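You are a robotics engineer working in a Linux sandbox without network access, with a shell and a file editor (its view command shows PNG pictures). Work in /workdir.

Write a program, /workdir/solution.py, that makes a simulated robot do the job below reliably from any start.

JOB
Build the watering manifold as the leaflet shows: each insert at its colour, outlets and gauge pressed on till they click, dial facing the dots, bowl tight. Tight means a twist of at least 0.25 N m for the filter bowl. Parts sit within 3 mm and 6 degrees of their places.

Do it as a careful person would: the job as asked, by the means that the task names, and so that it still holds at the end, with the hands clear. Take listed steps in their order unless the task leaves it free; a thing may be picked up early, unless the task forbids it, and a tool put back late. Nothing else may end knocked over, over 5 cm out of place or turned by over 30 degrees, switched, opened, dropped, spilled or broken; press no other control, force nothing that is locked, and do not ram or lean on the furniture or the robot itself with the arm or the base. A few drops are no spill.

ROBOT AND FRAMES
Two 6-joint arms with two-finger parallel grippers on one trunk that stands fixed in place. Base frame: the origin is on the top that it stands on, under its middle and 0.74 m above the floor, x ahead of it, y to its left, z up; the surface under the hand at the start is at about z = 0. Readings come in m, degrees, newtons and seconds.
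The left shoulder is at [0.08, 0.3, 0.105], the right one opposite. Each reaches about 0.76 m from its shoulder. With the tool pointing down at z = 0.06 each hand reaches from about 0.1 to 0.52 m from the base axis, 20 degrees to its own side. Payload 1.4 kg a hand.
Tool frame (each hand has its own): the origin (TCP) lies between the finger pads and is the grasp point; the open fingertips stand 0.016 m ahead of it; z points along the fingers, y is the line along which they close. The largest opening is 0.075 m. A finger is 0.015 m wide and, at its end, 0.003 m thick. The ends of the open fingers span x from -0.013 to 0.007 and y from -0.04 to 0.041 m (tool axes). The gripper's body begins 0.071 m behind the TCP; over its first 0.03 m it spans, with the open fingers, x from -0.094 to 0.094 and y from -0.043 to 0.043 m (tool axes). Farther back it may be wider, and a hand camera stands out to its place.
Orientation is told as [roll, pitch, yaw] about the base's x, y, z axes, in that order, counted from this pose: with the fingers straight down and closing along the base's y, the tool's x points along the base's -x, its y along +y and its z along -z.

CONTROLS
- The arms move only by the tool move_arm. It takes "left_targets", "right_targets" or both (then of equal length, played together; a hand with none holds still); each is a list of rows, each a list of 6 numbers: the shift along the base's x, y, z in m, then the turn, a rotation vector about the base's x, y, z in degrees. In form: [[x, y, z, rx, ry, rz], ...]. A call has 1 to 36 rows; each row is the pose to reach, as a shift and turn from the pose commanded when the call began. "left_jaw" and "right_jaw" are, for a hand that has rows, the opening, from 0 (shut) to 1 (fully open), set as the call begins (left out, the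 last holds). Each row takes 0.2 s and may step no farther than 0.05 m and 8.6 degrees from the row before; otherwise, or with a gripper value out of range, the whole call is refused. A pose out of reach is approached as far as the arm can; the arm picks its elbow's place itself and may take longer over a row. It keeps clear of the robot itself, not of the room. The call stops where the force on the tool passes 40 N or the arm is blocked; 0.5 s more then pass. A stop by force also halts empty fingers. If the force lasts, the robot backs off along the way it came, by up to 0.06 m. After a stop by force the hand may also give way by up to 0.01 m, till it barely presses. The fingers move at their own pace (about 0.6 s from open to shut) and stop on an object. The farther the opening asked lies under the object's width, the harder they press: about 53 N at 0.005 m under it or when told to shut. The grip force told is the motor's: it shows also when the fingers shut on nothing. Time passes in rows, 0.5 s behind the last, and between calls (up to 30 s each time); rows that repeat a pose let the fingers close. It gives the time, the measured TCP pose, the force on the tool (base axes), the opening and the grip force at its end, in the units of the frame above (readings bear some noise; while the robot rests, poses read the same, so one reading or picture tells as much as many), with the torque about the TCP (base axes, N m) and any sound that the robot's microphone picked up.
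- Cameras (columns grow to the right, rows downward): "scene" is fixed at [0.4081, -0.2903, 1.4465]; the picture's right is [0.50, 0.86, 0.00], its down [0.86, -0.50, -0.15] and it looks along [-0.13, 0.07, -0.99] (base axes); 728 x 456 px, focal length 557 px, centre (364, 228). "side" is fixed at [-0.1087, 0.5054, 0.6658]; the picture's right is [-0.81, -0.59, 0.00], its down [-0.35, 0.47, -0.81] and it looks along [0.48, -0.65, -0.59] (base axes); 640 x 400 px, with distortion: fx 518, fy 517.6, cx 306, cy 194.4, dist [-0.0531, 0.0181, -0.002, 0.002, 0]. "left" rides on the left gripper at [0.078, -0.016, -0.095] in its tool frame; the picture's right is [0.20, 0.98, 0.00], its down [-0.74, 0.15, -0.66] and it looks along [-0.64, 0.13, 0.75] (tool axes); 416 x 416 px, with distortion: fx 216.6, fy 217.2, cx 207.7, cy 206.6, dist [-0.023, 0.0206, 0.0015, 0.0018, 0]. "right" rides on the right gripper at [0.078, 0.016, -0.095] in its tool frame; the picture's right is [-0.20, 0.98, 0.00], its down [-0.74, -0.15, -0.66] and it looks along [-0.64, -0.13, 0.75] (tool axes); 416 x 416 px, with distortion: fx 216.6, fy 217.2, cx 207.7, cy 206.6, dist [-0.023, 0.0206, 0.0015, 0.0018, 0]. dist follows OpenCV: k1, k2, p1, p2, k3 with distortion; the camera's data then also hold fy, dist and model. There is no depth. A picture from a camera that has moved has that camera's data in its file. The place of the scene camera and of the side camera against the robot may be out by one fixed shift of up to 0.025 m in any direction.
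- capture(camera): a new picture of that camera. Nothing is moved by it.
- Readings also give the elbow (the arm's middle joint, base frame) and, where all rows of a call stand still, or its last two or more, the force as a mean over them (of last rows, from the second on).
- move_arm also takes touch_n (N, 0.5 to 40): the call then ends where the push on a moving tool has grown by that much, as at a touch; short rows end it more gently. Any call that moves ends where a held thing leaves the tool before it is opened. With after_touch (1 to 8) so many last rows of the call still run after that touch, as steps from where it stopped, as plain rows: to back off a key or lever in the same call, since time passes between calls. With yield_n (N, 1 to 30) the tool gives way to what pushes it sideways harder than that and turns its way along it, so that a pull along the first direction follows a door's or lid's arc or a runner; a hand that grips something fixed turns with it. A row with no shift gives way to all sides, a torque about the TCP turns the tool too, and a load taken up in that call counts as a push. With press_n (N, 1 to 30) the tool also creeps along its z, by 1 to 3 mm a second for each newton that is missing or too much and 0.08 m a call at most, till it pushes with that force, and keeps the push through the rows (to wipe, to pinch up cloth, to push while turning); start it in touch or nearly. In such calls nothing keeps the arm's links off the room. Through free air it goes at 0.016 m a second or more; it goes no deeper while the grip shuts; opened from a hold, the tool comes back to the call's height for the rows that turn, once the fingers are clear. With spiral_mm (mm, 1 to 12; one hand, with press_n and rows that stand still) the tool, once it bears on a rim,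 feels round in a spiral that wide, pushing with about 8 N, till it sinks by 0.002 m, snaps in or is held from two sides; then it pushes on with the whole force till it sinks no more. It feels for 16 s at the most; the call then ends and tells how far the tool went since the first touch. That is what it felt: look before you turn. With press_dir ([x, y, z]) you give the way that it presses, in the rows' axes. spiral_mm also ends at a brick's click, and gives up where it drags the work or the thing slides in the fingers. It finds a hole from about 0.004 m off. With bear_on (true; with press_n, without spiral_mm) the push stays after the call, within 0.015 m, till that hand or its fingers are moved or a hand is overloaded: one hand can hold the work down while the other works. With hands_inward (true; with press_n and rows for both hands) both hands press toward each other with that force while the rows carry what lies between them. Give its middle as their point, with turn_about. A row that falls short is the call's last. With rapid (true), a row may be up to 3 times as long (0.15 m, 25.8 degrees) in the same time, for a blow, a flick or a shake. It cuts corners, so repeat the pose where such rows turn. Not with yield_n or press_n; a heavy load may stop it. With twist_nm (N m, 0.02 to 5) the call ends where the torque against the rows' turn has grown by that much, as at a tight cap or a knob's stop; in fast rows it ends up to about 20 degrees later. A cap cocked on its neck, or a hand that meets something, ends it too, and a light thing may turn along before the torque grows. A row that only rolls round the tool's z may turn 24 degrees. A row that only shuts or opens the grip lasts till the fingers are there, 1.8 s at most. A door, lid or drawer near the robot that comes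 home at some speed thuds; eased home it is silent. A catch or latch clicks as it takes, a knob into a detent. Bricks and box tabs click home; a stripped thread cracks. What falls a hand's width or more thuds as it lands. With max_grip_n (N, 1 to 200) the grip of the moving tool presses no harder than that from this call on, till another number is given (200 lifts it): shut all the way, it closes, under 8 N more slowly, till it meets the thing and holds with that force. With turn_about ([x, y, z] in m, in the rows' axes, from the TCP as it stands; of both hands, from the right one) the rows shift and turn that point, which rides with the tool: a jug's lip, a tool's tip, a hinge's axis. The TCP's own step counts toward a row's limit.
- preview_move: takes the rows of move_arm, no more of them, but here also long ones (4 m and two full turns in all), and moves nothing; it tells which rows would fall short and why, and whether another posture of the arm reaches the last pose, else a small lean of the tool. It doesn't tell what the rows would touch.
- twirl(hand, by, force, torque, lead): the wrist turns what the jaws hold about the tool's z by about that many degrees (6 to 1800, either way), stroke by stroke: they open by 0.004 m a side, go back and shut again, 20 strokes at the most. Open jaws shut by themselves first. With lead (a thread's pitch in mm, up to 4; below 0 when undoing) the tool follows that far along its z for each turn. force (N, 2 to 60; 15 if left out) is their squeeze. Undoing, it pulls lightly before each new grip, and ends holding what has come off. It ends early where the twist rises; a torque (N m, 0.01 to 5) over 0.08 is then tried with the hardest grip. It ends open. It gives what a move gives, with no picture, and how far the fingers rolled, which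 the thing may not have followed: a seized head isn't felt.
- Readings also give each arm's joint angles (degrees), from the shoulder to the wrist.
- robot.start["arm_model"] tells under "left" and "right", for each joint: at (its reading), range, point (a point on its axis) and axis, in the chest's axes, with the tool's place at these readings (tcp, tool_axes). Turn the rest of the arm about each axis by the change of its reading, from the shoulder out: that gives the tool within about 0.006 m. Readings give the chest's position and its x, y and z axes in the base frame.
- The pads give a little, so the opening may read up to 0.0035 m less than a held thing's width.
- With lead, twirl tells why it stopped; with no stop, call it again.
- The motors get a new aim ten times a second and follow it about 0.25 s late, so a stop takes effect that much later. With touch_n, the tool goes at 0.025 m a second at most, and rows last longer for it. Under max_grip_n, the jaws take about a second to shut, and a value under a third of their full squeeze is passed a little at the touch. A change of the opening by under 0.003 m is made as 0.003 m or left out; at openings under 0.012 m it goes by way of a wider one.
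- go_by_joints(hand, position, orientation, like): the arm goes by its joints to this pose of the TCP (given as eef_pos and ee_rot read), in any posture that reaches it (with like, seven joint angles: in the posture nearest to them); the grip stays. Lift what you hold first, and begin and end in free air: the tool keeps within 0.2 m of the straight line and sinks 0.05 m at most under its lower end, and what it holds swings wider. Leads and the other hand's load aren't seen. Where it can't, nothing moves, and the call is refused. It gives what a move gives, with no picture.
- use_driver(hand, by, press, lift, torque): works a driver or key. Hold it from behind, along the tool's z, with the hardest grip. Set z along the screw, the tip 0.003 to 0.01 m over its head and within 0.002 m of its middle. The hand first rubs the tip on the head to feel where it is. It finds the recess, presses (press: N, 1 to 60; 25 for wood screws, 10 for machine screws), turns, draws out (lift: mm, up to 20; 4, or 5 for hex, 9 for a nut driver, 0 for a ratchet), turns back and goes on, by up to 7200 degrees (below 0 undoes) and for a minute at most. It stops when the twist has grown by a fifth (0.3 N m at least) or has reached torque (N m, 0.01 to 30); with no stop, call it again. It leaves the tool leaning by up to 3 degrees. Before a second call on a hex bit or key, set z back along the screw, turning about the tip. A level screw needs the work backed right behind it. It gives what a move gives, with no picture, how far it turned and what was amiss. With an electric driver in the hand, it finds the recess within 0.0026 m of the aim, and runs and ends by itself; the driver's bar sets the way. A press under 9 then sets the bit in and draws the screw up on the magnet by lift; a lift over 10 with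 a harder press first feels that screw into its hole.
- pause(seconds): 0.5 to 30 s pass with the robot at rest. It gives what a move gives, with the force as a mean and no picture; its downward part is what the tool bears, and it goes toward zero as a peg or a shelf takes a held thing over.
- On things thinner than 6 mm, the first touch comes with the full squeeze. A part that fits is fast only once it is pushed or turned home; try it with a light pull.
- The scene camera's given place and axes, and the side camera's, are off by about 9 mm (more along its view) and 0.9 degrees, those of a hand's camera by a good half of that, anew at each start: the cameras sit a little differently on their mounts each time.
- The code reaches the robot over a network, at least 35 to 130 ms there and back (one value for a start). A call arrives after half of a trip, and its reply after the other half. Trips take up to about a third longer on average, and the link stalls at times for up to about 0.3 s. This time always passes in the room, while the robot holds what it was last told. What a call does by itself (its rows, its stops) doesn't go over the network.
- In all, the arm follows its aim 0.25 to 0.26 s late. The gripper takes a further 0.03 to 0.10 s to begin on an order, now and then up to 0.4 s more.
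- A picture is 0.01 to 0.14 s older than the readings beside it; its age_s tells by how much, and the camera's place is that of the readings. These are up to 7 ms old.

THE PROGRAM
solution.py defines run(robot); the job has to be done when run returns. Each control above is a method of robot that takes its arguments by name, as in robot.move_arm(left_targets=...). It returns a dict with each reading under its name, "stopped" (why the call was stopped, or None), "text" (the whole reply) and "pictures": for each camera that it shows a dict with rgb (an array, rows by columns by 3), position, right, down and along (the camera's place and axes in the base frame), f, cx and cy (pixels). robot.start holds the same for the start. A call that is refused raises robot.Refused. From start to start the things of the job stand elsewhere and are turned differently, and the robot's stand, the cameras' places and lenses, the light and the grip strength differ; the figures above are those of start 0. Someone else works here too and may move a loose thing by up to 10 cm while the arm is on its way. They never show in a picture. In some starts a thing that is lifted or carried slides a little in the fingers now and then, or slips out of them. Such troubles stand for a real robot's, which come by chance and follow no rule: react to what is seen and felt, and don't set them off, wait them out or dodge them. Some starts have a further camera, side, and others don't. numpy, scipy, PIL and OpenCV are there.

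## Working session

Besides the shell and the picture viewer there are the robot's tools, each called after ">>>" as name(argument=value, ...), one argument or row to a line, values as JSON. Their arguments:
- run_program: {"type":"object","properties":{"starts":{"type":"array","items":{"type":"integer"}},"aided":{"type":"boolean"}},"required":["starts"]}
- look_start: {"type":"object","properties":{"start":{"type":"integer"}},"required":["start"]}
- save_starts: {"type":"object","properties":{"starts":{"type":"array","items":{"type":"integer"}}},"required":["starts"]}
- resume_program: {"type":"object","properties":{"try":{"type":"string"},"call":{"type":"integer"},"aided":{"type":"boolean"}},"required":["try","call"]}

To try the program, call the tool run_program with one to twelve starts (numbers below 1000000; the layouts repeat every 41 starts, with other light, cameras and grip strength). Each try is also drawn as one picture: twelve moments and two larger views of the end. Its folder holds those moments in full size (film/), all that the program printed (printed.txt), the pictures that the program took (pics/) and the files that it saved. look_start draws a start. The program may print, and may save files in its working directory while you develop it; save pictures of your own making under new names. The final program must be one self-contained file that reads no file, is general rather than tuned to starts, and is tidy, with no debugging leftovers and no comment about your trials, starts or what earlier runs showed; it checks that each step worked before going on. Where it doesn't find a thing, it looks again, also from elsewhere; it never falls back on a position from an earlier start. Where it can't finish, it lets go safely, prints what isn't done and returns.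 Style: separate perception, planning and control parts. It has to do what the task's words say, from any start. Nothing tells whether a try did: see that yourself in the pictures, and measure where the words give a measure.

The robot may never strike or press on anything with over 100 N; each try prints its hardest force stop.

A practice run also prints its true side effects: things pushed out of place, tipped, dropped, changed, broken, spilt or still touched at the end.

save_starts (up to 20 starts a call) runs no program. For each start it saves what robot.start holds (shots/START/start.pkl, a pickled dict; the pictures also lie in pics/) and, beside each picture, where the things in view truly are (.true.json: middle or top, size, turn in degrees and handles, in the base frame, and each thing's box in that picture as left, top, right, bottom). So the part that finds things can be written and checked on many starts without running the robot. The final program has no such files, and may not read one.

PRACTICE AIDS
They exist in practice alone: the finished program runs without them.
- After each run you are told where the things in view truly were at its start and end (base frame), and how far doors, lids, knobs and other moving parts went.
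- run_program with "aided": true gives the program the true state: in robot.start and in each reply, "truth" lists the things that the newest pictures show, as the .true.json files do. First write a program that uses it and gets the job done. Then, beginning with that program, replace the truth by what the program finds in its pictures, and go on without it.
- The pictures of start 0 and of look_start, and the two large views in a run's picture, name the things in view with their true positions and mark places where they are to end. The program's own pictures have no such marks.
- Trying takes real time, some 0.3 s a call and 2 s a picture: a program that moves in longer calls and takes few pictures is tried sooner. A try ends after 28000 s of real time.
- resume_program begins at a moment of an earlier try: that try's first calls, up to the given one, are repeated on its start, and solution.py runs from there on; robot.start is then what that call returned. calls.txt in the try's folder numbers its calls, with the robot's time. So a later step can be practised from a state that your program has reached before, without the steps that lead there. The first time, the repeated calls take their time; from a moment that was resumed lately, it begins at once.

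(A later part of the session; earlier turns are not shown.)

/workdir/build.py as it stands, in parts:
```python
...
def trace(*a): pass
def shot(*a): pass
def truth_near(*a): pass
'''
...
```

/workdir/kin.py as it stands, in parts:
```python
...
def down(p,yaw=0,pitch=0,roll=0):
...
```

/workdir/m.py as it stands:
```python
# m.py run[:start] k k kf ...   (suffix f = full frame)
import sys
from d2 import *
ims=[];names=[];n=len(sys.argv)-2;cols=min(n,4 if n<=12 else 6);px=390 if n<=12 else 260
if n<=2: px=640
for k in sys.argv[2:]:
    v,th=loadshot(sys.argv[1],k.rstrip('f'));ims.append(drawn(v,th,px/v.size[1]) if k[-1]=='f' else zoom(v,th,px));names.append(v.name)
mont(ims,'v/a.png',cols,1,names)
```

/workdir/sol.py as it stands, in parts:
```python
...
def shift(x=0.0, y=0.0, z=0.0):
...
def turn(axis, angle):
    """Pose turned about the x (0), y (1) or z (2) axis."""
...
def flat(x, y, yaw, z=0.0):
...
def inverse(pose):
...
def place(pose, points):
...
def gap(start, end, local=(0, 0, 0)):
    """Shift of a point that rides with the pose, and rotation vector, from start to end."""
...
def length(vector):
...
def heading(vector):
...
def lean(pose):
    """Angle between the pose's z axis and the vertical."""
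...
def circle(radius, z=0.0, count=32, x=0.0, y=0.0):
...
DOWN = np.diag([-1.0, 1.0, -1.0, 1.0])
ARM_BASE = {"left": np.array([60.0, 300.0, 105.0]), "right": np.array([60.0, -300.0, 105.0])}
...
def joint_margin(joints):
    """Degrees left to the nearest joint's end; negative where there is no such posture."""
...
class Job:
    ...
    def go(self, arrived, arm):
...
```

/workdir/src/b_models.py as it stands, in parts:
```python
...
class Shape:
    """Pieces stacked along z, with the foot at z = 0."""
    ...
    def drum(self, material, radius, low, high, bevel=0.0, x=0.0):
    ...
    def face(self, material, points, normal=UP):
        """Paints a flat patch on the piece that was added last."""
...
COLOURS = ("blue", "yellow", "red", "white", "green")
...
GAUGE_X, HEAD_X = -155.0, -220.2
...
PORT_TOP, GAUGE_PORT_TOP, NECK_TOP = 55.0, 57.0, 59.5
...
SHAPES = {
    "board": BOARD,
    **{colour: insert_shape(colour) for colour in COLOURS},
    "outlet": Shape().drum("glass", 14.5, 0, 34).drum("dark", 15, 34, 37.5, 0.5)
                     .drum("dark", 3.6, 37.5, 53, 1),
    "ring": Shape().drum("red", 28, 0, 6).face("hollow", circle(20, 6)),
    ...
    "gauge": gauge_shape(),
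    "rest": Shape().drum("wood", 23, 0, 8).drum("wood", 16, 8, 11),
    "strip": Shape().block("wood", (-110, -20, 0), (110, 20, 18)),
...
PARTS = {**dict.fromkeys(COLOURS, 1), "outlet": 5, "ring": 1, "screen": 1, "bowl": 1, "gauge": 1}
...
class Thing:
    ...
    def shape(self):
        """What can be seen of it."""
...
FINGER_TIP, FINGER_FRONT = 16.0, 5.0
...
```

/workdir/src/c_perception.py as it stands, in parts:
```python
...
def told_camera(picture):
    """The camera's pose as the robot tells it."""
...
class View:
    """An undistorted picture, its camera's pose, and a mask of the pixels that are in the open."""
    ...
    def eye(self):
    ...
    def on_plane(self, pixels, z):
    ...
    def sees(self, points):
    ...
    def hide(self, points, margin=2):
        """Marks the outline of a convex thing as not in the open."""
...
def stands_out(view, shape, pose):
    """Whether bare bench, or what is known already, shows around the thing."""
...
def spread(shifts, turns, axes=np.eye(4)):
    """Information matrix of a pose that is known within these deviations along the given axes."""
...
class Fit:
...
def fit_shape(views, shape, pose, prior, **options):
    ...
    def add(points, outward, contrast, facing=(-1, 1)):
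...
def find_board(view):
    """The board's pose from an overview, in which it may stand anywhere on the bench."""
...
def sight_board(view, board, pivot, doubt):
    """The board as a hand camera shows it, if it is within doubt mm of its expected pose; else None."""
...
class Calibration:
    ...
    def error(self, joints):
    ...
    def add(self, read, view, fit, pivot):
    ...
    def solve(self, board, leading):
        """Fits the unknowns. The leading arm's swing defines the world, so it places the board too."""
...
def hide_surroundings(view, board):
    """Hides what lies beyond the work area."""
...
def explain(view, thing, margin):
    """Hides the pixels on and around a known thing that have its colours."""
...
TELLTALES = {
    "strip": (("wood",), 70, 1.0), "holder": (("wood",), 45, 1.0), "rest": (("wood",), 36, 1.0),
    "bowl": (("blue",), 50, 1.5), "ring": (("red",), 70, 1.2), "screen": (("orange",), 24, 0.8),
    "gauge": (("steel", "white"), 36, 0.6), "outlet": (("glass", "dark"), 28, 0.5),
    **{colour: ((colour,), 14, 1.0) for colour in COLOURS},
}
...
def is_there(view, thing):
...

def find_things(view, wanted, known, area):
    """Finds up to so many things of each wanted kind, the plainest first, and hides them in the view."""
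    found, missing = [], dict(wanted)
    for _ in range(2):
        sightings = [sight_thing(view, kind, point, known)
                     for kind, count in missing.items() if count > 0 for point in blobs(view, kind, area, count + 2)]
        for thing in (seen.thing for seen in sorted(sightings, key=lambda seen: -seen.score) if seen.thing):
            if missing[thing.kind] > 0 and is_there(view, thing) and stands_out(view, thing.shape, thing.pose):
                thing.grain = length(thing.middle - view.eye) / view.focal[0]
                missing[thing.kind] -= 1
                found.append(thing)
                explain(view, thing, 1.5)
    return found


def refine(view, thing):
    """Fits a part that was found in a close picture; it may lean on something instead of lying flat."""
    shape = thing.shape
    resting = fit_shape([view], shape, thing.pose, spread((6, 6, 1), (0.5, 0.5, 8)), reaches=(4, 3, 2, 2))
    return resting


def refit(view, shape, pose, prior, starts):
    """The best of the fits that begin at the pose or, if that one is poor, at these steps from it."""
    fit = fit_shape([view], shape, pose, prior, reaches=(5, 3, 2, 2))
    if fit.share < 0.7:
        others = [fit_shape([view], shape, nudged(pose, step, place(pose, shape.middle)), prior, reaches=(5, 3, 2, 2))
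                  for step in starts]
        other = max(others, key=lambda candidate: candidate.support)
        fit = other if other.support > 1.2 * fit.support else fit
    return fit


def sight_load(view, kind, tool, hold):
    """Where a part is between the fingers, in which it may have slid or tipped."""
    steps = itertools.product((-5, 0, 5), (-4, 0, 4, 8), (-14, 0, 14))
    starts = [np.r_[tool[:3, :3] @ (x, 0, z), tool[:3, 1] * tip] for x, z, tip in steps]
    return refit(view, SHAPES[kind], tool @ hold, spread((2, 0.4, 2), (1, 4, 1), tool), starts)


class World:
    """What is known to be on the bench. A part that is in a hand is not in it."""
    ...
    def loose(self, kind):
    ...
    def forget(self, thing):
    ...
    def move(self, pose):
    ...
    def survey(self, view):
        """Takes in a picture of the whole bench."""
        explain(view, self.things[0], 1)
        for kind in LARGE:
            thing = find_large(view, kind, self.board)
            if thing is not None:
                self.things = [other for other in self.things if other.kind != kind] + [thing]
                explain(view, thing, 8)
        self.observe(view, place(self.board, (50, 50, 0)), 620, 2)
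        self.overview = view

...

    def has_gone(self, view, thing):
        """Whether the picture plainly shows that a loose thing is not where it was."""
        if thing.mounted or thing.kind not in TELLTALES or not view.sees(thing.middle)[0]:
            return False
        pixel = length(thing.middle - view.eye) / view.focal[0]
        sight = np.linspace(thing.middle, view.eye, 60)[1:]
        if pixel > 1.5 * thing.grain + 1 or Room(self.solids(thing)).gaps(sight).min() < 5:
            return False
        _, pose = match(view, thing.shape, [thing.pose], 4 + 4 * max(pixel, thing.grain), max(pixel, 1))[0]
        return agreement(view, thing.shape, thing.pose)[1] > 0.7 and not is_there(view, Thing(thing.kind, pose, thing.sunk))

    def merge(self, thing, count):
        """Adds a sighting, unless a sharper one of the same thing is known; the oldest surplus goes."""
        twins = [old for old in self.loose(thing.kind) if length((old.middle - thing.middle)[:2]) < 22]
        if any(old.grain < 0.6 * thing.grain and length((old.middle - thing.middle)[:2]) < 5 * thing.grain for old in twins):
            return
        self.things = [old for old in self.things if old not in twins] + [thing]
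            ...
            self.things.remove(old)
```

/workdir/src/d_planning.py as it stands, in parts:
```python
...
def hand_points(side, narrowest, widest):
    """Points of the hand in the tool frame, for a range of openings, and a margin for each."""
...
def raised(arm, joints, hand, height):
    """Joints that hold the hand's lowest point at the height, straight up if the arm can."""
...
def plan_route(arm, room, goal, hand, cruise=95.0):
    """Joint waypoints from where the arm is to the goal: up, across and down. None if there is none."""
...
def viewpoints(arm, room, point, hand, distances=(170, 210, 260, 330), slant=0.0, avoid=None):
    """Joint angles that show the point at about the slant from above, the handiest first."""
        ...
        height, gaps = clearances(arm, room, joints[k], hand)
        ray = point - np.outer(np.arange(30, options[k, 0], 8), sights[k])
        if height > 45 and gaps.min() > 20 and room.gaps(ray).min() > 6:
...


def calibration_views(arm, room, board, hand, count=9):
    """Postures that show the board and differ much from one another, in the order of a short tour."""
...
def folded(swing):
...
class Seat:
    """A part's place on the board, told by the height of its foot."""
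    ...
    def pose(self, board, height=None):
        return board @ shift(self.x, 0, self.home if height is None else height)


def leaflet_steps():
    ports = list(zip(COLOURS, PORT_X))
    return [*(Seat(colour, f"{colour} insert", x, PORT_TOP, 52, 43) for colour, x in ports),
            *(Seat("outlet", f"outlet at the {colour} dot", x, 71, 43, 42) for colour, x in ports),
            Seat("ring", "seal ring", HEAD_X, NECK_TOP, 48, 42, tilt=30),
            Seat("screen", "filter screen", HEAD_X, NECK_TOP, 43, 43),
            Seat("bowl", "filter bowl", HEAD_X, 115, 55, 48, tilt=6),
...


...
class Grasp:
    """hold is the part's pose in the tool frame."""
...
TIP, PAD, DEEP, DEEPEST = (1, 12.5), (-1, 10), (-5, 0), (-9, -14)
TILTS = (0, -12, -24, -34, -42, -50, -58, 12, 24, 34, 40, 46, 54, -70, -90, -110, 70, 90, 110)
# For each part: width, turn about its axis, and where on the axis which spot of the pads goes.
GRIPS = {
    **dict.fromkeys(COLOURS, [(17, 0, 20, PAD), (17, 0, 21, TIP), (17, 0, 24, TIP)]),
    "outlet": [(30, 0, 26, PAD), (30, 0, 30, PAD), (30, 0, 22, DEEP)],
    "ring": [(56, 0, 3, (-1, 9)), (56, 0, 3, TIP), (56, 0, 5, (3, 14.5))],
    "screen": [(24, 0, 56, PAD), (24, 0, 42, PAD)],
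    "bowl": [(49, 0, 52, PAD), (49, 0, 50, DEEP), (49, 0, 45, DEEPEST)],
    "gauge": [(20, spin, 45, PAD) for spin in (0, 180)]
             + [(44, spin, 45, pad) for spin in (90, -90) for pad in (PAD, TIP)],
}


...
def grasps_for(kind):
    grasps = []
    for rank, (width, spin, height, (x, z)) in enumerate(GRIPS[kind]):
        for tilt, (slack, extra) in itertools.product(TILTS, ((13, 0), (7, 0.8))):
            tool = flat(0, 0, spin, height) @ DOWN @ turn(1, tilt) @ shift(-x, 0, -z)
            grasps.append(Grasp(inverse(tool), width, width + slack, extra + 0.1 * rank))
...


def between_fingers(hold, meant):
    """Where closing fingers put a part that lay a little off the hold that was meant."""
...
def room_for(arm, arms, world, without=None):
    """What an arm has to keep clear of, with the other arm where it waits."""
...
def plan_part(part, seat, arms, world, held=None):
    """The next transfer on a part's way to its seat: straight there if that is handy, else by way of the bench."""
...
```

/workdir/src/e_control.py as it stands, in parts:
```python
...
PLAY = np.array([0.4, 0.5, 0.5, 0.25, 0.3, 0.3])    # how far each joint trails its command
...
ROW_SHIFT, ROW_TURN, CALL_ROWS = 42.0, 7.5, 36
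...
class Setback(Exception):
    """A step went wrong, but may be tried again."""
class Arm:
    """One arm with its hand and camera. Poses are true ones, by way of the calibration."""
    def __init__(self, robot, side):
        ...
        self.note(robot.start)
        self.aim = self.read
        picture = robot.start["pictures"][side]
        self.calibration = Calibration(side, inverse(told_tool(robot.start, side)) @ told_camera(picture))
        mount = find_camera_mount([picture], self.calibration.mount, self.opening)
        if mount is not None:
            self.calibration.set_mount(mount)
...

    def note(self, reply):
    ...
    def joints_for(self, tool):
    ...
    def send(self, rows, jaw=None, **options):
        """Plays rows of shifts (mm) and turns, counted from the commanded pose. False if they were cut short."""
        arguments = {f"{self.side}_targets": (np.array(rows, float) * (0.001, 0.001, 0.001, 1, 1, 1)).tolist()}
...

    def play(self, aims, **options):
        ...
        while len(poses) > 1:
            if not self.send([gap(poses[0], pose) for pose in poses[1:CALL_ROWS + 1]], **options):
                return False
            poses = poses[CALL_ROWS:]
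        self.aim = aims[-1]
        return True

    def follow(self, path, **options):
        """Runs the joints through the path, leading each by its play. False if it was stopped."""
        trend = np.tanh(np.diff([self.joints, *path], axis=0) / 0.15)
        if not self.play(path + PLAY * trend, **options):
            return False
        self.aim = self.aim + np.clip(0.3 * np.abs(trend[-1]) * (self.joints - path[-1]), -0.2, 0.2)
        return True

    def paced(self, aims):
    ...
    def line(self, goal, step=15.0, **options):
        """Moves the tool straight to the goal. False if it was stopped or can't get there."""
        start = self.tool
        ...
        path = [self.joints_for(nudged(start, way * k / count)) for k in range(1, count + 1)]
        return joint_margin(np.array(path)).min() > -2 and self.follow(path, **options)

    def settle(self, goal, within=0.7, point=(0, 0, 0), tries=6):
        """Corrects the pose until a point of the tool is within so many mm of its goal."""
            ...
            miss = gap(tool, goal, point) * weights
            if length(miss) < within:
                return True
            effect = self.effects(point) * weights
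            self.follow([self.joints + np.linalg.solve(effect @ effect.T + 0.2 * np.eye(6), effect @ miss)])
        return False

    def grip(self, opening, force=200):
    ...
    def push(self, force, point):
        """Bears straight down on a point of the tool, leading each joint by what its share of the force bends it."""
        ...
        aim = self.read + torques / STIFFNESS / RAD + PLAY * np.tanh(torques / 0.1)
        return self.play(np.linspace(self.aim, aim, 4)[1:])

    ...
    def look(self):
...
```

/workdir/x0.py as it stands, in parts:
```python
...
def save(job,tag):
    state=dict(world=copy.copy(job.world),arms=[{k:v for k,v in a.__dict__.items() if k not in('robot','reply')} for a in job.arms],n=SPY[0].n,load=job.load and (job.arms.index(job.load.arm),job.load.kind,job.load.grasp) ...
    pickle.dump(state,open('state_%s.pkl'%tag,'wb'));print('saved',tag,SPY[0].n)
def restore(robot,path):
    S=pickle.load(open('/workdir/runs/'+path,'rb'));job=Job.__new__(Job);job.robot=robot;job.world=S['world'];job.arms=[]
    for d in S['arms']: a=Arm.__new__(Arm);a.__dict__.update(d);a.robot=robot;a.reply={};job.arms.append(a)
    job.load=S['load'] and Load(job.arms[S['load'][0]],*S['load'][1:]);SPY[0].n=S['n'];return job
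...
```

```bash
cd /workdir && python3 - <<'E'
p='src/d_planning.py';s=open(p).read()
s=s.replace('''# For each part: width, turn about its axis, and where on the axis which spot of the pads goes.
GRIPS = {
    **dict.fromkeys(COLOURS, [(17, 0, 20, PAD), (17, 0, 21, TIP), (17, 0, 24, TIP)]),
    "outlet": [(30, 0, 26, PAD), (30, 0, 30, PAD), (30, 0, 22, DEEP)],
    "ring": [(56, 0, 3, (-1, 9)), (56, 0, 3, TIP), (56, 0, 5, (3, 14.5))],
    "screen": [(24, 0, 56, PAD), (24, 0, 42, PAD)],
    "bowl": [(49, 0, 52, PAD), (49, 0, 50, DEEP), (49, 0, 45, DEEPEST)],
    "gauge": [(20, spin, 45, PAD) for spin in (0, 180)]
             + [(44, spin, 45, pad) for spin in (90, -90) for pad in (PAD, TIP)],
}
''','''# For each part: the width that is gripped, where on the part that is, and which spot of the pads goes there.
# The ring is soft, so it is taken by its wall.
GRIPS = {
    **dict.fromkeys(COLOURS, [(17, shift(z=z), pad) for z, pad in ((20, PAD), (21, TIP), (24, TIP))]),
    "outlet": [(30, shift(z=z), pad) for z, pad in ((26, PAD), (30, PAD), (22, DEEP))],
    "ring": [(8.5, shift(0, y, 3), (0, FINGER_TIP)) for y in (-23.7, 23.7)],
    "screen": [(24, shift(z=z), PAD) for z in (56, 42)],
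    "bowl": [(49, shift(z=z), pad) for z, pad in ((52, PAD), (50, DEEP), (45, DEEPEST))],
    "gauge": [(20, flat(0, 0, spin, 45), PAD) for spin in (0, 180)]
             + [(44, flat(0, 0, spin, 45), pad) for spin in (90, -90) for pad in (PAD, TIP)],
}
''')
s=s.replace('''    for rank, (width, spin, height, (x, z)) in enumerate(GRIPS[kind]):
        for tilt, (slack, extra) in itertools.product(TILTS, ((13, 0), (7, 0.8))):
            tool = flat(0, 0, spin, height) @ DOWN''','''    for rank, (width, spot, (x, z)) in enumerate(GRIPS[kind]):
        for tilt, (slack, extra) in itertools.product((0,) if kind == "ring" else TILTS, ((13, 0), (7, 0.8))):
            tool = spot @ DOWN''')
s=s.replace('Seat("ring", "seal ring", HEAD_X, NECK_TOP, 48, 42, tilt=30)','Seat("ring", "seal ring", HEAD_X, NECK_TOP, 58, 42)')
s=s.replace('Seat("screen", "filter screen", HEAD_X, NECK_TOP, 43, 43)','Seat("screen", "filter screen", HEAD_X, NECK_TOP, 43, 42)')
s=s.replace("ray = point - np.outer(np.arange(30, options[k, 0], 8), sights[k])","ray = point - np.outer(np.arange(55, options[k, 0], 8), sights[k])")
s=s.replace('''        return board @ shift(self.x, 0, self.home if height is None else height)
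''','''        return board @ shift(self.x, 0, self.home if height is None else height)

    def holds(self, board, pose):
        """Whether a part at this pose stands in the seat, though perhaps not all the way down."""
        miss = gap(self.pose(board), pose)
        return (length(miss[:2]) < 3 and miss[2] < self.clear - self.home - 1.5 and lean(pose) < 8
                and (self.kind != "gauge" or abs(miss[5]) < 4))
''')
open(p,'w').write(s)

p='src/b_models.py';s=open(p).read()
s=s.replace('''Shape().drum("wood", 23, 0, 8).drum("wood", 16, 8, 11),''','''Shape().drum("wood", 23, 0, 8).face("wood", circle(16, 11)),''')
open(p,'w').write(s)

p='src/c_perception.py';s=open(p).read()
s=s.replace('''            if missing[thing.kind] > 0 and is_there(view, thing) and stands_out(view, thing.shape, thing.pose):
                thing.grain = length(thing.middle - view.eye) / view.focal[0]
                missing''','''            if missing[thing.kind] > 0 and is_there(view, thing) and stands_out(view, thing.shape, thing.pose):
                thing.grain = length(thing.middle - view.eye) / view.focal[0]
                if close and not (thing.grain < SHARP and refine(view, thing)):
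                    continue
                missing''')
s=s.replace('''def find_things(view, wanted, known, area):
    """Finds up to so many things of each wanted kind, the plainest first, and hides them in the view."""''','''def find_things(view, wanted, known, area, close):
    """Finds up to so many things of each wanted kind, the plainest first, and hides them in the view.

    In a close picture a thing counts only if its edges fit, too.
    """''')
a=s.index('def refine(view');b=s.index('def refit(')
s=s[:a]+'''SHARP = 1.6     # mm to a pixel


def refine(view, thing):
    """Fits a thing to the edges of a close picture. False if they don't bear it out."""
    fit = fit_shape([view], thing.shape, thing.pose, spread((6, 6, 1), (0.5, 0.5, 8)), reaches=(4, 3, 2, 2))
    trace("   refine", thing.kind, thing.middle, "lean", lean(thing.pose).round(), thing.sunk, fit.support, fit.share)  #DBG
    thing.pose = fit.pose
    return fit.share > 0.45 and fit.support > 12


'''+s[b:]
a=s.index('        self.observe(view, place(self.board');b=s.index('    def has_gone(')
s=s[:a]+'''        self.observe(view, place(self.board, (50, 50, 0)), 620, close=False)
        for kind in TELLTALES:
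            for surplus in self.loose(kind)[:-max(self.missing(kind), 1)]:
                self.forget(surplus)
        self.overview = view

    def missing(self, kind):
        """How many things of a kind are loose, here or in a hand."""
        return PARTS.get(kind, 1) - sum(thing.mounted and thing.kind == kind for thing in self.things)

    def observe(self, view, centre, reach, close=True):
        """Takes in what a picture shows within reach of the centre."""
        area, margin = (centre[:2] - reach, centre[:2] + reach), 5 if close else 2
        hide_surroundings(view, self.board)
        for thing in self.things:
            if thing.mounted or thing.kind not in TELLTALES:
                explain(view, thing, margin)
        self.things = [thing for thing in self.things if not self.has_gone(view, thing)]
        for thing in self.things:
            if close and view.sees(thing.points).mean() < 0.5 and length(thing.middle - centre) > 30:
                explain(view, thing, margin)
        for kinds in (("strip", "holder"), (*PARTS, "rest")):
            for thing in find_things(view, {kind: self.missing(kind) for kind in kinds}, self.things, area, close):
                self.merge(thing)
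            for thing in self.things:
                if thing.kind in kinds:
                    explain(view, thing, margin)

'''+s[b:]
a=s.index('    def merge(')
s=s[:a]+'''    def merge(self, thing):
        """Adds a sighting, unless a sharper one of the same thing is known."""
        apart = {old: length((old.middle - thing.middle)[:2]) for old in self.loose(thing.kind)}
        if not any(old.grain < 0.6 * thing.grain and way < 5 * thing.grain for old, way in apart.items()):
            self.things = [old for old in self.things if apart.get(old, np.inf) > 22] + [thing]
'''
s=s.replace('''    return refit(view, SHAPES[kind], tool @ hold, spread((2, 0.4, 2), (1, 4, 1), tool), starts)''','''    return refit(view, SHAPES[kind], tool @ hold, spread((1.5, 0.4, 1.5), (1, 4, 1), tool), starts)''')
open(p,'w').write(s)
E
cat > src/f_job.py <<'E'


# ======================================================================================
# The job
# ======================================================================================

GRIP_FORCE = {"screen": 15, "bowl": 30}
CLICKING = ("outlet", "gauge")
THREAD_PITCH, BOWL_TORQUE = 3.0, 0.5


@dataclass
class Load:
    """A part in a hand, with the hold that it had when it was last known for sure."""
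    arm: Arm
    kind: str
    grasp: Grasp
    anchor: np.ndarray

    @property
    def part(self):
        return Thing(self.kind, self.arm.tool @ self.grasp.hold)

    @property
    def is_gripped(self):
        return -3.5 < self.arm.opening - self.grasp.width < 4


class Job:
    def __init__(self, robot):
        self.robot = robot
        self.arms = [Arm(robot, "right"), Arm(robot, "left")]
        self.arms[1].reluctance = 2.5
        self.world = None
        self.load = None
        self.begun = None           # the part that is on its way to the seat, while it is put down
        self.astray = False         # whether a part has gone to a place that isn't known

    # ----- Getting about. -----

    def room(self, arm, without=None):
        return room_for(arm, self.arms, self.world, without)

    def hand(self, arm):
        """Points of the hand and of what it holds, with wide margins while the arm isn't calibrated."""
        opening = round(arm.opening)
        points, margins = hand_points(arm.side, opening, opening)
        if self.load is not None and self.load.arm is arm:
            held = place(self.load.grasp.hold, SHAPES[self.load.kind].points[::4])
            points, margins = np.vstack([points, held]), np.r_[margins, np.ones(len(held))]
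        return points, margins + (30 if len(arm.calibration.sightings) < 4 else 0)

    def travel(self, arm, goal):
        """Takes the arm to a posture, once the other one is out of the way."""
        for other in self.arms:
            if other is not arm and length(other.joints - other.waiting) > 5:
                self.park(other)
        path = plan_route(arm, self.room(arm), goal, self.hand(arm))
        if path is None:
            raise Setback("there is no free way")
        arm.follow([path[0], *path[:-1], *path[-2:]])

    def park(self, arm, swings=None):
        for swing in swings or ((-55, -20, 20) if arm.side == "right" else (20, 0, -20)):
            path = plan_route(arm, self.room(arm), folded(swing), self.hand(arm))
            if path is not None:
                arm.follow(path)
                arm.waiting = arm.joints
                return
        raise Setback(f"the {arm.side} arm can't be drawn back")

    # ----- Seeing. -----

    def hide_robot(self, view, arms):
        hide_robot(view, {arm.side: arm.joints + arm.calibration.error(arm.joints) for arm in arms}, 20)

    def survey(self):
        """Takes in the scene camera's picture, with the board as its landmark."""
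        picture = self.robot.capture(camera="scene")["pictures"]["scene"]
        view = View(picture, told_camera(picture))
        seen = find_board(view).pose
        if self.world is None:
            self.world = World(flat(*seen[:2, 3], heading(seen[:, 0])))
        view.pose = self.world.board @ inverse(seen) @ view.pose
        self.hide_robot(view, self.arms)
        view.picture = picture  #DBG
        self.world.survey(view)
        self.astray = False
        shot(view, self.world.things, "survey")  #DBG

    def calibrate(self, arm):
        """Learns how the arm truly stands, from several views of the board."""
        calibration, leading = arm.calibration, arm is self.arms[0]
        for _ in range(3):
            for posture in calibration_views(arm, self.room(arm), self.world.board, self.hand(arm)):
                self.travel(arm, posture)
                view, board = arm.look(), self.world.board
                pivot = view.on_plane([view.centre - (0, 60)], 30)[0]
                doubt = np.interp(len(calibration.sightings), (0, 1, 4), (70, 25, 10))
                fit = sight_board(view, board, pivot, doubt)
                trace("calibrate", posture.round(), fit and (fit.support, fit.share, gap(board, fit.pose, place(inverse(board), pivot))))  #DBG
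                if fit is not None:
                    calibration.add(arm.joints, view, fit, place(inverse(board), pivot))
                    self.world.move(calibration.solve(board, leading) @ inverse(board))
            if len(calibration.sightings) >= 6:
                return
        raise Setback(f"the {arm.side} hand's camera doesn't find the board")

    def look_at(self, arm, point, **options):
        """A close picture of the point."""
        if not arm.calibration.sightings:
            self.calibrate(arm)
        for posture in itertools.islice(viewpoints(arm, self.room(arm), point, self.hand(arm), **options), 1):
            self.travel(arm, posture)
            view = arm.look()
            self.hide_robot(view, [other for other in self.arms if other is not arm])
            return view
        raise Setback("there is no place to look from")

    def choose(self, seat):
        """The loose part for the seat that is easiest to bring there, and the arm for it."""
        for swings in (None, (35, 0)):
            if self.astray or not self.world.loose(seat.kind):
                self.park(self.arms[0], swings)
                self.park(self.arms[1])
                self.survey()
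        parts = self.world.loose(seat.kind)
        options = []
        for part in [self.begun] if self.begun in parts else parts:
            transfer = plan_part(part, seat, self.arms, self.world)
            nearest = min(self.arms, key=lambda arm: length(part.middle - ARM_BASE[arm.side]))
            options.append((transfer.cost, part, transfer.arm) if transfer else (np.inf, part, nearest))
        if not options:
            raise Setback("it isn't seen anywhere")
        return min(options, key=lambda option: option[0])[1:]

    def inspect(self, arm, part):
        """Looks at a part and its neighbours from near by."""
        view = self.look_at(arm, part.middle)
        known = list(self.world.things)
        self.world.observe(view, part.middle, 170)
        shot(view, self.world.things, "inspect_" + part.kind)  #DBG
        seen = [thing for thing in self.world.loose(part.kind) if thing not in known]
        self.world.forget(part)
        if not seen:
            self.astray = True
            raise Setback("it isn't where it was seen")
        return min(seen, key=lambda thing: length(thing.middle - part.middle))

    def check_load(self):
        """Measures how the part sits in the hand; gives the picture."""
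        load = self.load
        arm, view = load.arm, load.arm.look()
        if not load.is_gripped:
            raise Setback("it has slipped")
        open_mask, view.open = view.open, np.ones_like(view.open)
        fit = sight_load(view, load.kind, arm.tool, load.anchor)
        hold = inverse(arm.tool) @ fit.pose
        slide = gap(load.anchor, hold, SHAPES[load.kind].middle)
        trace("load", slide, fit.support, fit.share, arm.opening)  #DBG
        shot(view, [Thing(load.kind, fit.pose)], "load")  #DBG
        if fit.share > 0.35:
            load.grasp.hold = hold
            if length(slide * (1, 1, 1, 0.5, 0.5, 0.5)) > 4:
                load.anchor = hold
        view.open = open_mask
        view.hide(load.part.points, 3)
        return view

    def sight_seat(self, view, seat, board):
        """The board as a picture near the seat shows it."""
        for thing in self.world.things:
            if thing.mounted:
                for piece in thing.shape.pieces:
                    view.hide(place(thing.pose, piece.points), 2)
        fit = sight_board(view, board, place(board, (seat.x, 0, 50)), 5)
        trace("sight", fit and (fit.support, fit.share, gap(board, fit.pose, (seat.x, 0, 50))))  #DBG
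        return fit.pose if fit else board

    def verify(self, arm, seat, part):
        """Measures where a part that was let go sits on the board. True if it is home."""
        view = arm.look()
        outline = view.open.copy()
        view.hide(part.points, 3)
        board = self.sight_seat(view, seat, self.world.board)
        view.open, part.sunk = outline, seat.kind in (*COLOURS, "gauge", "screen")
        starts = [np.r_[0, 0, z, 0, 0, 0] for z in (-4, 4, 8, 12)]
        fit = refit(view, part.shape, seat.pose(board), spread((0.5, 0.5, 6), (2, 2, 10)), starts)
        miss = gap(seat.pose(np.eye(4)), inverse(board) @ fit.pose)
        trace("verify", seat.name, miss, fit.support, fit.share, truth_near(fit.pose))  #DBG
        shot(view, [Thing(part.kind, fit.pose, part.sunk)], "verify")  #DBG
        part.pose = self.world.board @ inverse(board) @ fit.pose
        if fit.share < 0.35:
            self.world.forget(part)
            self.astray = True
            raise Setback("it isn't seen in its place")
        return abs(miss[2]) < 2.5

    # ----- Handling. -----

    def pick(self, part, transfer):
        """Closes the hand on a part."""
        arm, grasp = transfer.arm, transfer.grasp
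        if not arm.calibration.sightings:
            self.calibrate(arm)
        arm.grip(grasp.opening + 20)
        self.travel(arm, arm.joints_for(shift(z=25) @ transfer.pick))
        view = arm.look()
        starts = [np.r_[x, y, 0, 0, 0, 0] for x in (-5, 0, 5) for y in (-5, 0, 5)]
        fit = refit(view, part.shape, part.pose, spread((3, 3, 1.2), (0.7, 0.7, 4)), starts)
        trace("pregrasp", gap(part.pose, fit.pose, part.shape.middle), fit.support, fit.share)  #DBG
        shot(view, [Thing(part.kind, fit.pose, part.sunk)], "pregrasp")  #DBG
        if fit.share < 0.35 or fit.support < 20:
            raise Setback("it isn't where it was seen")
        goal = fit.pose @ inverse(part.pose) @ transfer.pick
        part.pose = fit.pose
        arm.line(shift(z=16) @ goal, jaw=grasp.opening)
        arm.settle(shift(z=16) @ goal, 1.2, (0, 0, 10), 3)
        arm.line(goal, 8)
        arm.settle(goal, 1.0, (0, 0, 10), 3)
        miss = gap(goal, arm.tool)  #DBG
        hold = between_fingers(inverse(arm.tool) @ goal @ grasp.hold, grasp.hold)
        arm.grip(0, GRIP_FORCE.get(part.kind, 200))
        trace("gripped", arm.opening, miss, arm.force)  #DBG
        load = Load(arm, part.kind, Grasp(hold, grasp.width, grasp.opening), hold)
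        if not load.is_gripped:
            arm.grip(grasp.opening)
            raise Setback("the fingers didn't get hold of it")
        self.world.forget(part)
        self.load = load

    def release(self):
        """Opens the hand and lifts it off the part, which is given back."""
        arm, part = self.load.arm, self.load.part
        arm.grip(self.load.grasp.opening)
        self.load, self.begun = None, part
        self.world.things.append(part)
        arm.line(shift(z=25) @ arm.tool)
        return part

    def set_down(self, pose):
        """Lowers the part to the pose and lets go."""
        self.check_load()
        arm, hold = self.load.arm, self.load.grasp.hold
        point = place(hold, SHAPES[self.load.kind].middle)
        arm.line(shift(z=6) @ pose @ inverse(hold))
        arm.settle(shift(z=6) @ pose @ inverse(hold), 1.2, point, 2)
        arm.line(shift(z=-1.5) @ pose @ inverse(hold), 3)
        trace("set down", gap(pose, self.load.part.pose), arm.force)  #DBG
        self.release().pose = pose

    def over_seat(self, seat, board, spin, height):
        """The tool's pose for the part at this height. A peg comes to its hole along the camera's line of
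        sight, since a picture tells well what is in line, but not so well how far off it is."""
        hold = self.load.grasp.hold
        tool = seat.pose(board, height) @ turn(2, spin) @ inverse(hold)
        if seat.kind in (*COLOURS, "gauge", "screen"):
            sight = tool[:3, :3] @ (hold - self.load.arm.calibration.mount)[:3, 3]
            slope = sight[:2] / max(-sight[2], length(sight[:2]))
            tool[:2, 3] -= slope * np.clip(height - seat.clear, -1.5, 4)
        return tool

    def enter(self, seat, spin):
        """Brings the part over its seat by eye and lowers it in. Gives the board as the hand sees it."""
        arm, board = self.load.arm, self.world.board
        for rise, tries in ((8, 0), (3, 4), (3, 4)):
            board = self.sight_seat(self.check_load(), seat, board)
            goal = self.over_seat(seat, board, spin, seat.clear + rise)
            if length(gap(arm.tool, goal)[:3]) > 3:
                arm.line(goal)
            arm.settle(goal, 0.7, self.load.grasp.hold[:3, 3], tries)
        trace("aligned", gap(goal, arm.tool, self.load.grasp.hold[:3, 3]))  #DBG
        heights = [*np.arange(seat.clear + 1, seat.entered - 1, -2.0), seat.entered - 1]
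        arm.follow([arm.joints_for(self.over_seat(seat, board, spin, height)) for height in heights])
        trace("lowered", self.off_seat(seat, board), arm.force)  #DBG
        return board

    def off_seat(self, seat, board):
        """How far the foot of the part in the hand is from home, along the board's axes."""
        return place(inverse(seat.pose(board)), self.load.part.pose[:3, 3])

    def press_home(self, seat, board):
        """Pushes harder step by step, till the part is home or has plainly missed. True if it went home."""
        arm = self.load.arm
        foot, clicks, home = self.load.grasp.hold[:3, 3], arm.clicks, False
        for force in (5, 10, 16, 22, 28, 34):
            arm.push(force, foot)
            miss = self.off_seat(seat, board)
            trace("push", force, miss, lean(self.load.part.pose), arm.force)  #DBG
            home = arm.clicks > clicks if seat.kind in CLICKING else force > 20 and miss[2] < 2
            if home or length(miss[:2]) > 5 or (force > 15 and miss[2] > seat.clear - seat.home - 2):
                break
        arm.push(0, foot)
        return home

    def screw_down(self, seat, board):
        raise KeyboardInterrupt

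    def fasten(self, seat, board):
        """Makes the part in the hand fast in its seat and lets go of it. True if it is home."""
        arm, fast = self.load.arm, True
        if seat.kind == "bowl":
            fast = self.screw_down(seat, board)
        elif seat.kind in (*COLOURS, *CLICKING):
            fast = self.press_home(seat, board)
        if self.load is not None and seat.kind != "ring":
            board = self.sight_seat(self.check_load(), seat, board)
            trace("fastened", fast, self.off_seat(seat, board))  #DBG
            if self.off_seat(seat, board)[2] > min(seat.clear - 3, seat.entered + 4) - seat.home:
                raise Setback("it doesn't go in")
        part = self.release()
        part.mounted = self.verify(arm, seat, part) and (fast or seat.kind in COLOURS)
        if part.mounted:
            part.pose = seat.pose(self.world.board)
        return part.mounted

    def deliver(self, seat):
        """Takes the part in the hand one transfer further. True once it is fast in its seat."""
        load = self.load
        transfer = plan_part(load.part, seat, self.arms, self.world, (load.arm, load.grasp))
        if transfer is None:
            raise Setback("there is no place for it")
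        trace("deliver", transfer.cost, transfer.chain)  #DBG
        pose = transfer.put @ load.grasp.hold
        self.travel(load.arm, load.arm.joints_for(shift(z=transfer.station.rise) @ transfer.put))
        if transfer.station.seat is None:
            self.set_down(pose)
            return False
        return self.fasten(seat, self.enter(seat, heading((inverse(self.world.board) @ pose)[:, 0])))

    def advance(self, seat):
        """Makes one transfer toward filling the seat. True once it is filled."""
        if self.load is None:
            part, arm = self.choose(seat)
            seated = seat.holds(self.world.board, part.pose)
            if not seated:
                part = self.inspect(arm, part)
            transfer = plan_part(part, seat, self.arms, self.world)
            if transfer is None:
                raise Setback("the hand can't get at it")
            trace("fetch", part.middle, lean(part.pose), transfer.cost, transfer.chain, transfer.grasp.hold[:3, 3], transfer.grasp.opening)  #DBG
            self.pick(part, transfer)
            if seated and transfer.station.seat is not None:
                return self.fasten(seat, self.world.board)
            transfer.arm.line(shift(z=25) @ transfer.arm.tool, 6)
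            self.check_load()
        return self.deliver(seat)

    def recover(self):
        """Gets the hands clear after a setback, and finds out whether the part is still held."""
        for arm in self.arms:
            if length(arm.joints - arm.waiting) > 5:
                try:
                    arm.follow([raised(arm, arm.joints, self.hand(arm), min(arm.tool[2, 3] + 15, 150))])
                except Setback:
                    continue
        if self.load is not None and self.load.arm.opening < 2:
            self.load, self.astray = None, True

    def fill(self, seat):
        for _ in range(8):
            try:
                if self.advance(seat):
                    return True
            except Setback as setback:
                trace("SETBACK", setback)  #DBG
                self.recover()
        return False

    def prepare(self):
        self.survey()
        self.park(self.arms[1])
        self.calibrate(self.arms[0])
        self.park(self.arms[0])
        self.survey()


def run(robot):
    job = Job(robot)
    job.prepare()
    for seat in leaflet_steps():
        job.fill(seat)
E
python3 - <<'E'
p='/workdir/src/e_control.py';s=open(p).read()
s=s.replace('''counted from the commanded pose. False if they were cut short."""''','''counted from the commanded pose."""''')
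s=s.replace('''            self.aim = self.read
            return False
        return True

    def play(''','''            self.aim = self.read
            raise Setback(f"the {self.side} arm was stopped: {reply['stopped'] or 'out of reach'}")

    def play(''')
s=s.replace('''            if not self.send([gap(poses[0], pose) for pose in poses[1:CALL_ROWS + 1]], **options):
                return False
''','''            self.send([gap(poses[0], pose) for pose in poses[1:CALL_ROWS + 1]], **options)
''')
s=s.replace('''        self.aim = aims[-1]
        return True
''','''        self.aim = aims[-1]
''')
s=s.replace(''' leading each by its play. False if it was stopped."""''',''' leading each by its play."""''')
s=s.replace('''        if not self.play(path + PLAY * trend, **options):
            return False
''','''        self.play(path + PLAY * trend, **options)
''')
s=s.replace('''-0.2, 0.2)
        return True
''','''-0.2, 0.2)
''')
s=s.replace('''to the goal. False if it was stopped or can't get there."""''','''to the goal."""''')
s=s.replace('''        return joint_margin(np.array(path)).min() > -2 and self.follow(path, **options)''','''        if joint_margin(np.array(path)).min() < -2:
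            raise Setback(f"the {self.side} arm doesn't reach that far")
        self.follow(path, **options)''')
s=s.replace("        return self.play(np.linspace","        self.play(np.linspace")
s=s.replace('''            if length(miss) < within:
                return True
''','''            if length(miss) < within:
                break
''').replace('''effect @ miss)])
        return False
''','''effect @ miss)])
''')
open(p,'w').write(s)
p='/workdir/x0.py';s=open(p).read()
s=s.replace("load=job.load and (job.arms.index(job.load.arm),job.load.kind,job.load.grasp))","load=job.load and (job.arms.index(job.load.arm),job.load.kind,job.load.grasp,job.load.anchor))")
s=s.replace("job.robot=robot;job.world","job.begun=None;job.astray=False;job.robot=robot;job.world")
s=s.replace("a.__dict__.update(d);","a.clicks=0;a.__dict__.update(d);")
open(p,'w').write(s)
E
cat > x7.py <<'E'
def main(robot):
    job=restore(robot,'012_start1/state_7.pkl');arm=job.arms[0];arm.note(robot.pause(seconds=.5))
    steps=leaflet_steps();job.astray=True
    for i in(10,11,13,12):
        trace('=====',steps[i].name)
        try: ok=job.fill(steps[i])
        except KeyboardInterrupt: pass
        save(job,str(i))
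E
python3 build.py x0.py x7.py
```

```text
(no output)
```

>>> resume_program(
  try="012_start1",
  call=146,
  aided=true,
)

```text
start 1: the program ran to its end; ended at 606 s after 240 calls; force stops 0; side effects: drip bowl is still touched; picture: runs/021_start1/film.png
truly, at the start (base frame, m): blue flow insert middle [0.513, -0.472, 0.014], turned 49.0 degrees; yellow flow insert middle [0.496, -0.32, 0.014], turned -135.0 degrees; red flow insert middle [0.397, -0.519, 0.014], turned -115.0 degrees; white flow insert middle [0.492, -0.372, 0.014], turned 48.0 degrees; green flow insert middle [0.539, -0.399, 0.014], turned 149.0 degrees; filter screen middle [0.44, 0.058, 0.035], turned 151.0 degrees; seal ring middle [0.241, -0.057, 0.011], turned -85.0 degrees; barbed outlet middle [0.318, -0.57, 0.015], turned -53.0 degrees; barbed outlet middle [0.304, -0.639, 0.015], turned 57.0 degrees; barbed outlet middle [0.368, -0.584, 0.027], turned -93.0 degrees; barbed outlet middle [0.483, -0.651, 0.015], turned -102.0 degrees; barbed outlet middle [0.508, -0.546, 0.027], turned -123.0 degrees; filter bowl middle [0.474, 0.002, 0.025], turned 81.0 degrees; pressure gauge middle [0.491, -0.108, 0.01], turned 5.0 degrees; tool case middle [0.47, 0.22, 0.058], turned 179.0 degrees; insert strip middle [0.44, -0.44, 0.009], turned -90.0 degrees
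truly, at the end (base frame, m): yellow flow insert middle [0.496, -0.32, 0.014], turned -135.0 degrees; red flow insert middle [0.291, -0.347, 0.021], turned 39.0 degrees; white flow insert middle [0.492, -0.372, 0.014], turned 48.0 degrees; green flow insert middle [0.539, -0.399, 0.014], turned 149.0 degrees; filter screen middle [0.342, -0.154, 0.078], turned 135.0 degrees; seal ring middle [0.342, -0.155, 0.045], turned -112.0 degrees; barbed outlet middle [0.318, -0.57, 0.015], turned -53.0 degrees; barbed outlet middle [0.304, -0.639, 0.015], turned 57.0 degrees; barbed outlet middle [0.342, -0.275, 0.07], turned -57.0 degrees; barbed outlet middle [0.483, -0.651, 0.015], turned -102.0 degrees; barbed outlet middle [0.342, -0.375, 0.07], turned -120.0 degrees; filter bowl middle [0.336, -0.138, 0.151], turned -177.0 degrees; pressure gauge middle [0.204, -0.42, 0.01], turned 180.0 degrees; ring rest middle [0.242, -0.056, 0.006], turned -80.0 degrees; tool case middle [0.47, 0.22, 0.058], turned 179.0 degrees; insert strip middle [0.44, -0.44, 0.009], turned -90.0 degrees
```

```bash
cd /workdir && cat runs/021*/out.txt | grep -v 'refine' | cut -c1-150
```

```text
147/260s ===== seal ring
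153/271s fetch [225.5 -55.4  11.9] 0.0491 3.03 ((r 0 0)) [  0.  -23.7  19. ] 21.5
157/278s pregrasp [ 1.7  0.2 -0.2  0.1 -0.   0.9] 162 0.905
163/284s gripped 7.9 [-0.2  0.6  0.9  0.   0.3  0.1] [0.  0.8 4.8]
166/286s load [-1.4  0.6  0.2  0.6  0.1 -0.1] 122 0.578 7.9
166/286s deliver 2.71 ((r 0 0))
169/290s load [-1.4  0.5  0.5  0.6 -0.5 -0.1] 137 0.646 7.9
169/290s sight (78 0.886 [-0.   0.6 -0.1  0.   0.4 -0.1])
171/292s load [-1.4  0.5  0.5  0.5 -0.5 -0.1] 137 0.646 7.9
171/292s sight (76 0.864 [ 0.  0. -0.  0.  0. -0.])
174/294s load [-1.5  0.4  0.7  0.7 -1.   0.1] 137 0.646 7.9
174/294s sight (69 0.841 [-0.2  0.  -0.1  0.1  0.1  0. ])
177/297s aligned [-0.  -0.5 -0.2 -0.2 -0.2  0.2]
178/298s lowered [ 0.3 -0.9 15.6] [ 1.2 -0.1  2.5]
182/301s sight (104 0.897 [-0.2  0.2  0.5  0.   0.7  0. ])
182/301s verify seal ring [ 0.1  0.1 -0.1  1.6  0.6  0.7] 114 0.663 ((ring [ 342. -155.   45.] 0 -112))
saved 10 182
182/301s ===== filter screen
185/306s fetch [426.2  61.2  36. ] 0.183 2.61 ((r -24 0)) [21.8  0.  61.2] 37
190/313s pregrasp [ 0.4 -1.3  2.3  0.4 -0.   1.1] 154 0.945
198/321s gripped 23.4 [-0.5  0.  -1.6 -0.1 -0.   0.1] [-0.9 -1.  -0.6]
201/323s load [ 0.8  0.2  3.1 -0.5  0.8  0.1] 132 0.754 23.2
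201/323s deliver 2.64 ((r -25 0))
204/328s load [ 1.3  0.4  2.1 -0.4  0.6  0. ] 151 0.858 23.2
204/328s sight None
206/329s load [ 1.3  0.4  2.  -0.4  0.6  0. ] 152 0.864 23.2
206/329s sight None
213/334s load [ 1.3  0.5  1.9 -0.4  0.5  0.1] 152 0.864 23.2
213/334s sight None
214/335s aligned [ 0.3 -0.   0.7  0.1 -0.  -0. ]
215/337s lowered [-1.1  3.5 16.8] [-2.  -0.5 10.5]
217/338s load [ 1.7  0.5  1.9 -0.7  1.9  0.3] 155 0.866 23.2
217/338s sight None
217/338s fastened True [-0.9  2.5 16.6]
217/338s SETBACK it doesn't go in
218/340s deliver 2.72 ((r -26 0))
221/343s load [ 1.8  0.5  1.9 -0.8  2.1  0.3] 157 0.877 23.2
221/343s sight None
224/345s load [ 1.8  0.5  1.8 -0.7  2.   0.2] 150 0.838 23.2
224/345s sight None
229/348s load [ 1.7  0.5  1.9 -0.7  1.9  0.2] 155 0.866 23.2
229/348s sight None
231/350s aligned [ 0.1  0.4 -0.2 -0.  -0.1  0.1]
232/353s lowered [-0.2 -0.1  2.8] [0.  1.4 0.9]
234/354s load [ 1.4  0.4  2.1 -0.6  1.2  0.2] 115 0.646 23.2
234/354s sight None
234/354s fastened True [-0.5  0.6  2.8]
238/357s sight None
238/357s verify filter screen [ 0.5 -2.4  0.  -2.2 -0.8 -3.9] 98 0.772 ((screen [ 342. -155.   77.] 0 137) (ring [ 342. -155.   45.] 0 -112))
saved 11 238
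238/357s ===== gauge
242/366s fetch [ 477.  -104.2    8. ] 90.2 9.77 ((r -110 90) (r -58 0)) [43.3  0.  -2.9] 57
246/377s pregrasp [ 1.4  0.2  2.8 -0.1 -0.  -0.4] 128 0.54
252/383s gripped 42.5 [ 0.5  0.1  1.   0.2 -0.1  0. ] [-2.9 -1.5 -0.1]
255/385s load [-0.7  0.2  0.8  0.  -1.2  0.4] 131 0.537 42.5
255/385s deliver 9.28 ((r -109 90) (r -58 0))
258/395s load [ 0.1  0.3  0.   0.3 -0.3  0.5] 136 0.544 42.5
262/399s set down [ 0.4  0.2  0.5 -0.2  0.1 -0.3] [ 1.  -0.9  3.7]
268/407s SETBACK it isn't where it was seen
275/420s SETBACK it isn't seen anywhere
281/434s SETBACK it isn't seen anywhere
287/447s SETBACK it isn't seen anywhere
293/461s SETBACK it isn't seen anywhere
299/474s SETBACK it isn't seen anywhere
305/488s SETBACK it isn't seen anywhere
saved 13 305
305/488s ===== filter bowl
308/495s fetch [459.8   5.2  24.1] 90.5 11 ((r -110 90) (r -58 0) (r 0 0)) [47.9  0.  -7.8] 62
313/503s pregrasp [ 2.7 -1.7  1.3  0.4  1.4 -0.1] 117 0.727
321/511s gripped 47.7 [-0.9 -1.4  1.8 -0.4  0.3  0. ] [-3.9 -2.9 -0.1]
324/514s load [-0.3  0.3 -3.6  0.6  0.9  1.3] 109 0.708 47.7
324/514s deliver 10.9 ((r -111 90) (r -58 0) (r 0 0))
328/522s load [-0.3  0.3 -3.6  0.4  1.   1.2] 115 0.747 47.7
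330/524s set down [ 0.5 -0.2  0.5 -0.1  0.1  0.2] [ 1.2 -0.2  5.2]
335/531s fetch [ 188.8 -184.4   24.6] 89.6 6.87 ((r -50 0) (r 0 0)) [38.8  0.  43.4] 62
340/543s pregrasp [-2.8  1.1 -4.6 -2.   0.1  0.6] 106 0.654
346/549s gripped 49.7 [-0.1 -0.  -1.2  0.   0.4  0.2] [0.5 2.  1. ]
349/552s load [ 2.1  0.3 -4.4  0.1 -6.4  0.3] 131 0.762 49.7
349/552s deliver 6.57 ((r -44 0) (r 0 0))
352/558s load [ 0.1  0.2 -1.2  0.6 -2.1 -0.2] 119 0.696 49.7
356/562s set down [ 2.5 -8.8  7.7 -2.3 -0.4 -0. ] [-0.3  1.4  4.6]
361/571s fetch [ 153.3 -641.4   47.5] 0.273 3.07 ((r 0 0)) [-9.  0. 31.] 62
366/579s pregrasp [-1.1 -0.5 -2.  -4.4  0.   0.1] 98 0.624
372/585s gripped 47.9 [-0.3  0.3  2.1 -0.3 -0.1 -0.2] [-0.1 -0.2  0.9]
375/587s load [-0.7  0.3  2.2  1.  -3.5  0.1] 102 0.63 47.9
375/587s deliver 2.87 ((r 3 0))
378/594s load [-0.9  0.3  2.1  0.7 -3.   0. ] 116 0.72 47.9
378/594s sight None
380/595s load [-0.9  0.3  2.1  0.6 -3.   0. ] 110 0.683 47.9
380/595s sight None
385/599s load [-0.9  0.3  2.1  0.6 -3.   0. ] 115 0.714 47.9
385/599s sight None
385/599s aligned [-0.1 -0.5 -0.4 -0.2  0.3  0. ]
386/606s lowered [-17.5  -2.7  54.6] [-4.5 -3.2 24.1]
saved 12 386
END 386 605.9 42.468706496
```

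```bash
cd /workdir && ls runs/021*/*.jpg | sed 's/.*\///;s/.jpg//' | tr '\n' ' '; grep -A6 "262/399" runs/021*/out.txt | cut -c1-150;  python3 m.py 21 15f 22f 26f 27f 44f 45f 46f 49f
```

```text
p001_survey p002_inspect_ring p003_pregrasp p004_load p005_load p006_load p007_load p008_verify p009_inspect_screen p010_pregrasp p011_load p012_load p013_load p014_load p015_load p016_load p017_load p018_load p019_load p020_verify p021_inspect_gauge p022_pregrasp p023_load p024_load p025_inspect_gauge p026_survey p027_survey p028_survey p029_survey p030_survey p031_survey p032_survey p033_survey p034_survey p035_survey p036_survey p037_survey p038_inspect_bowl p039_pregrasp p040_load p041_load p042_inspect_bowl p043_pregrasp p044_load p045_load p046_inspect_bowl p047_pregrasp p048_load p049_load p050_load p051_load 262/399s set down [ 0.4  0.2  0.5 -0.2  0.1 -0.3] [ 1.  -0.9  3.7]
268/407s    refine gauge [  88.  -377.7   33.4] lean 0 False 29 0.212
268/407s    refine gauge [ 189.5 -417.7   10. ] lean 90 False 94 0.387
268/407s    refine yellow [ 189.5 -397.7    8.5] lean 90 False 28 0.438
268/407s    refine gauge [  88.  -377.7   33.4] lean 0 False 29 0.212
268/407s    refine gauge [ 189.5 -417.7   10. ] lean 90 False 94 0.387
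268/407s    refine yellow [ 189.5 -397.7    8.5] lean 90 False 28 0.438
```

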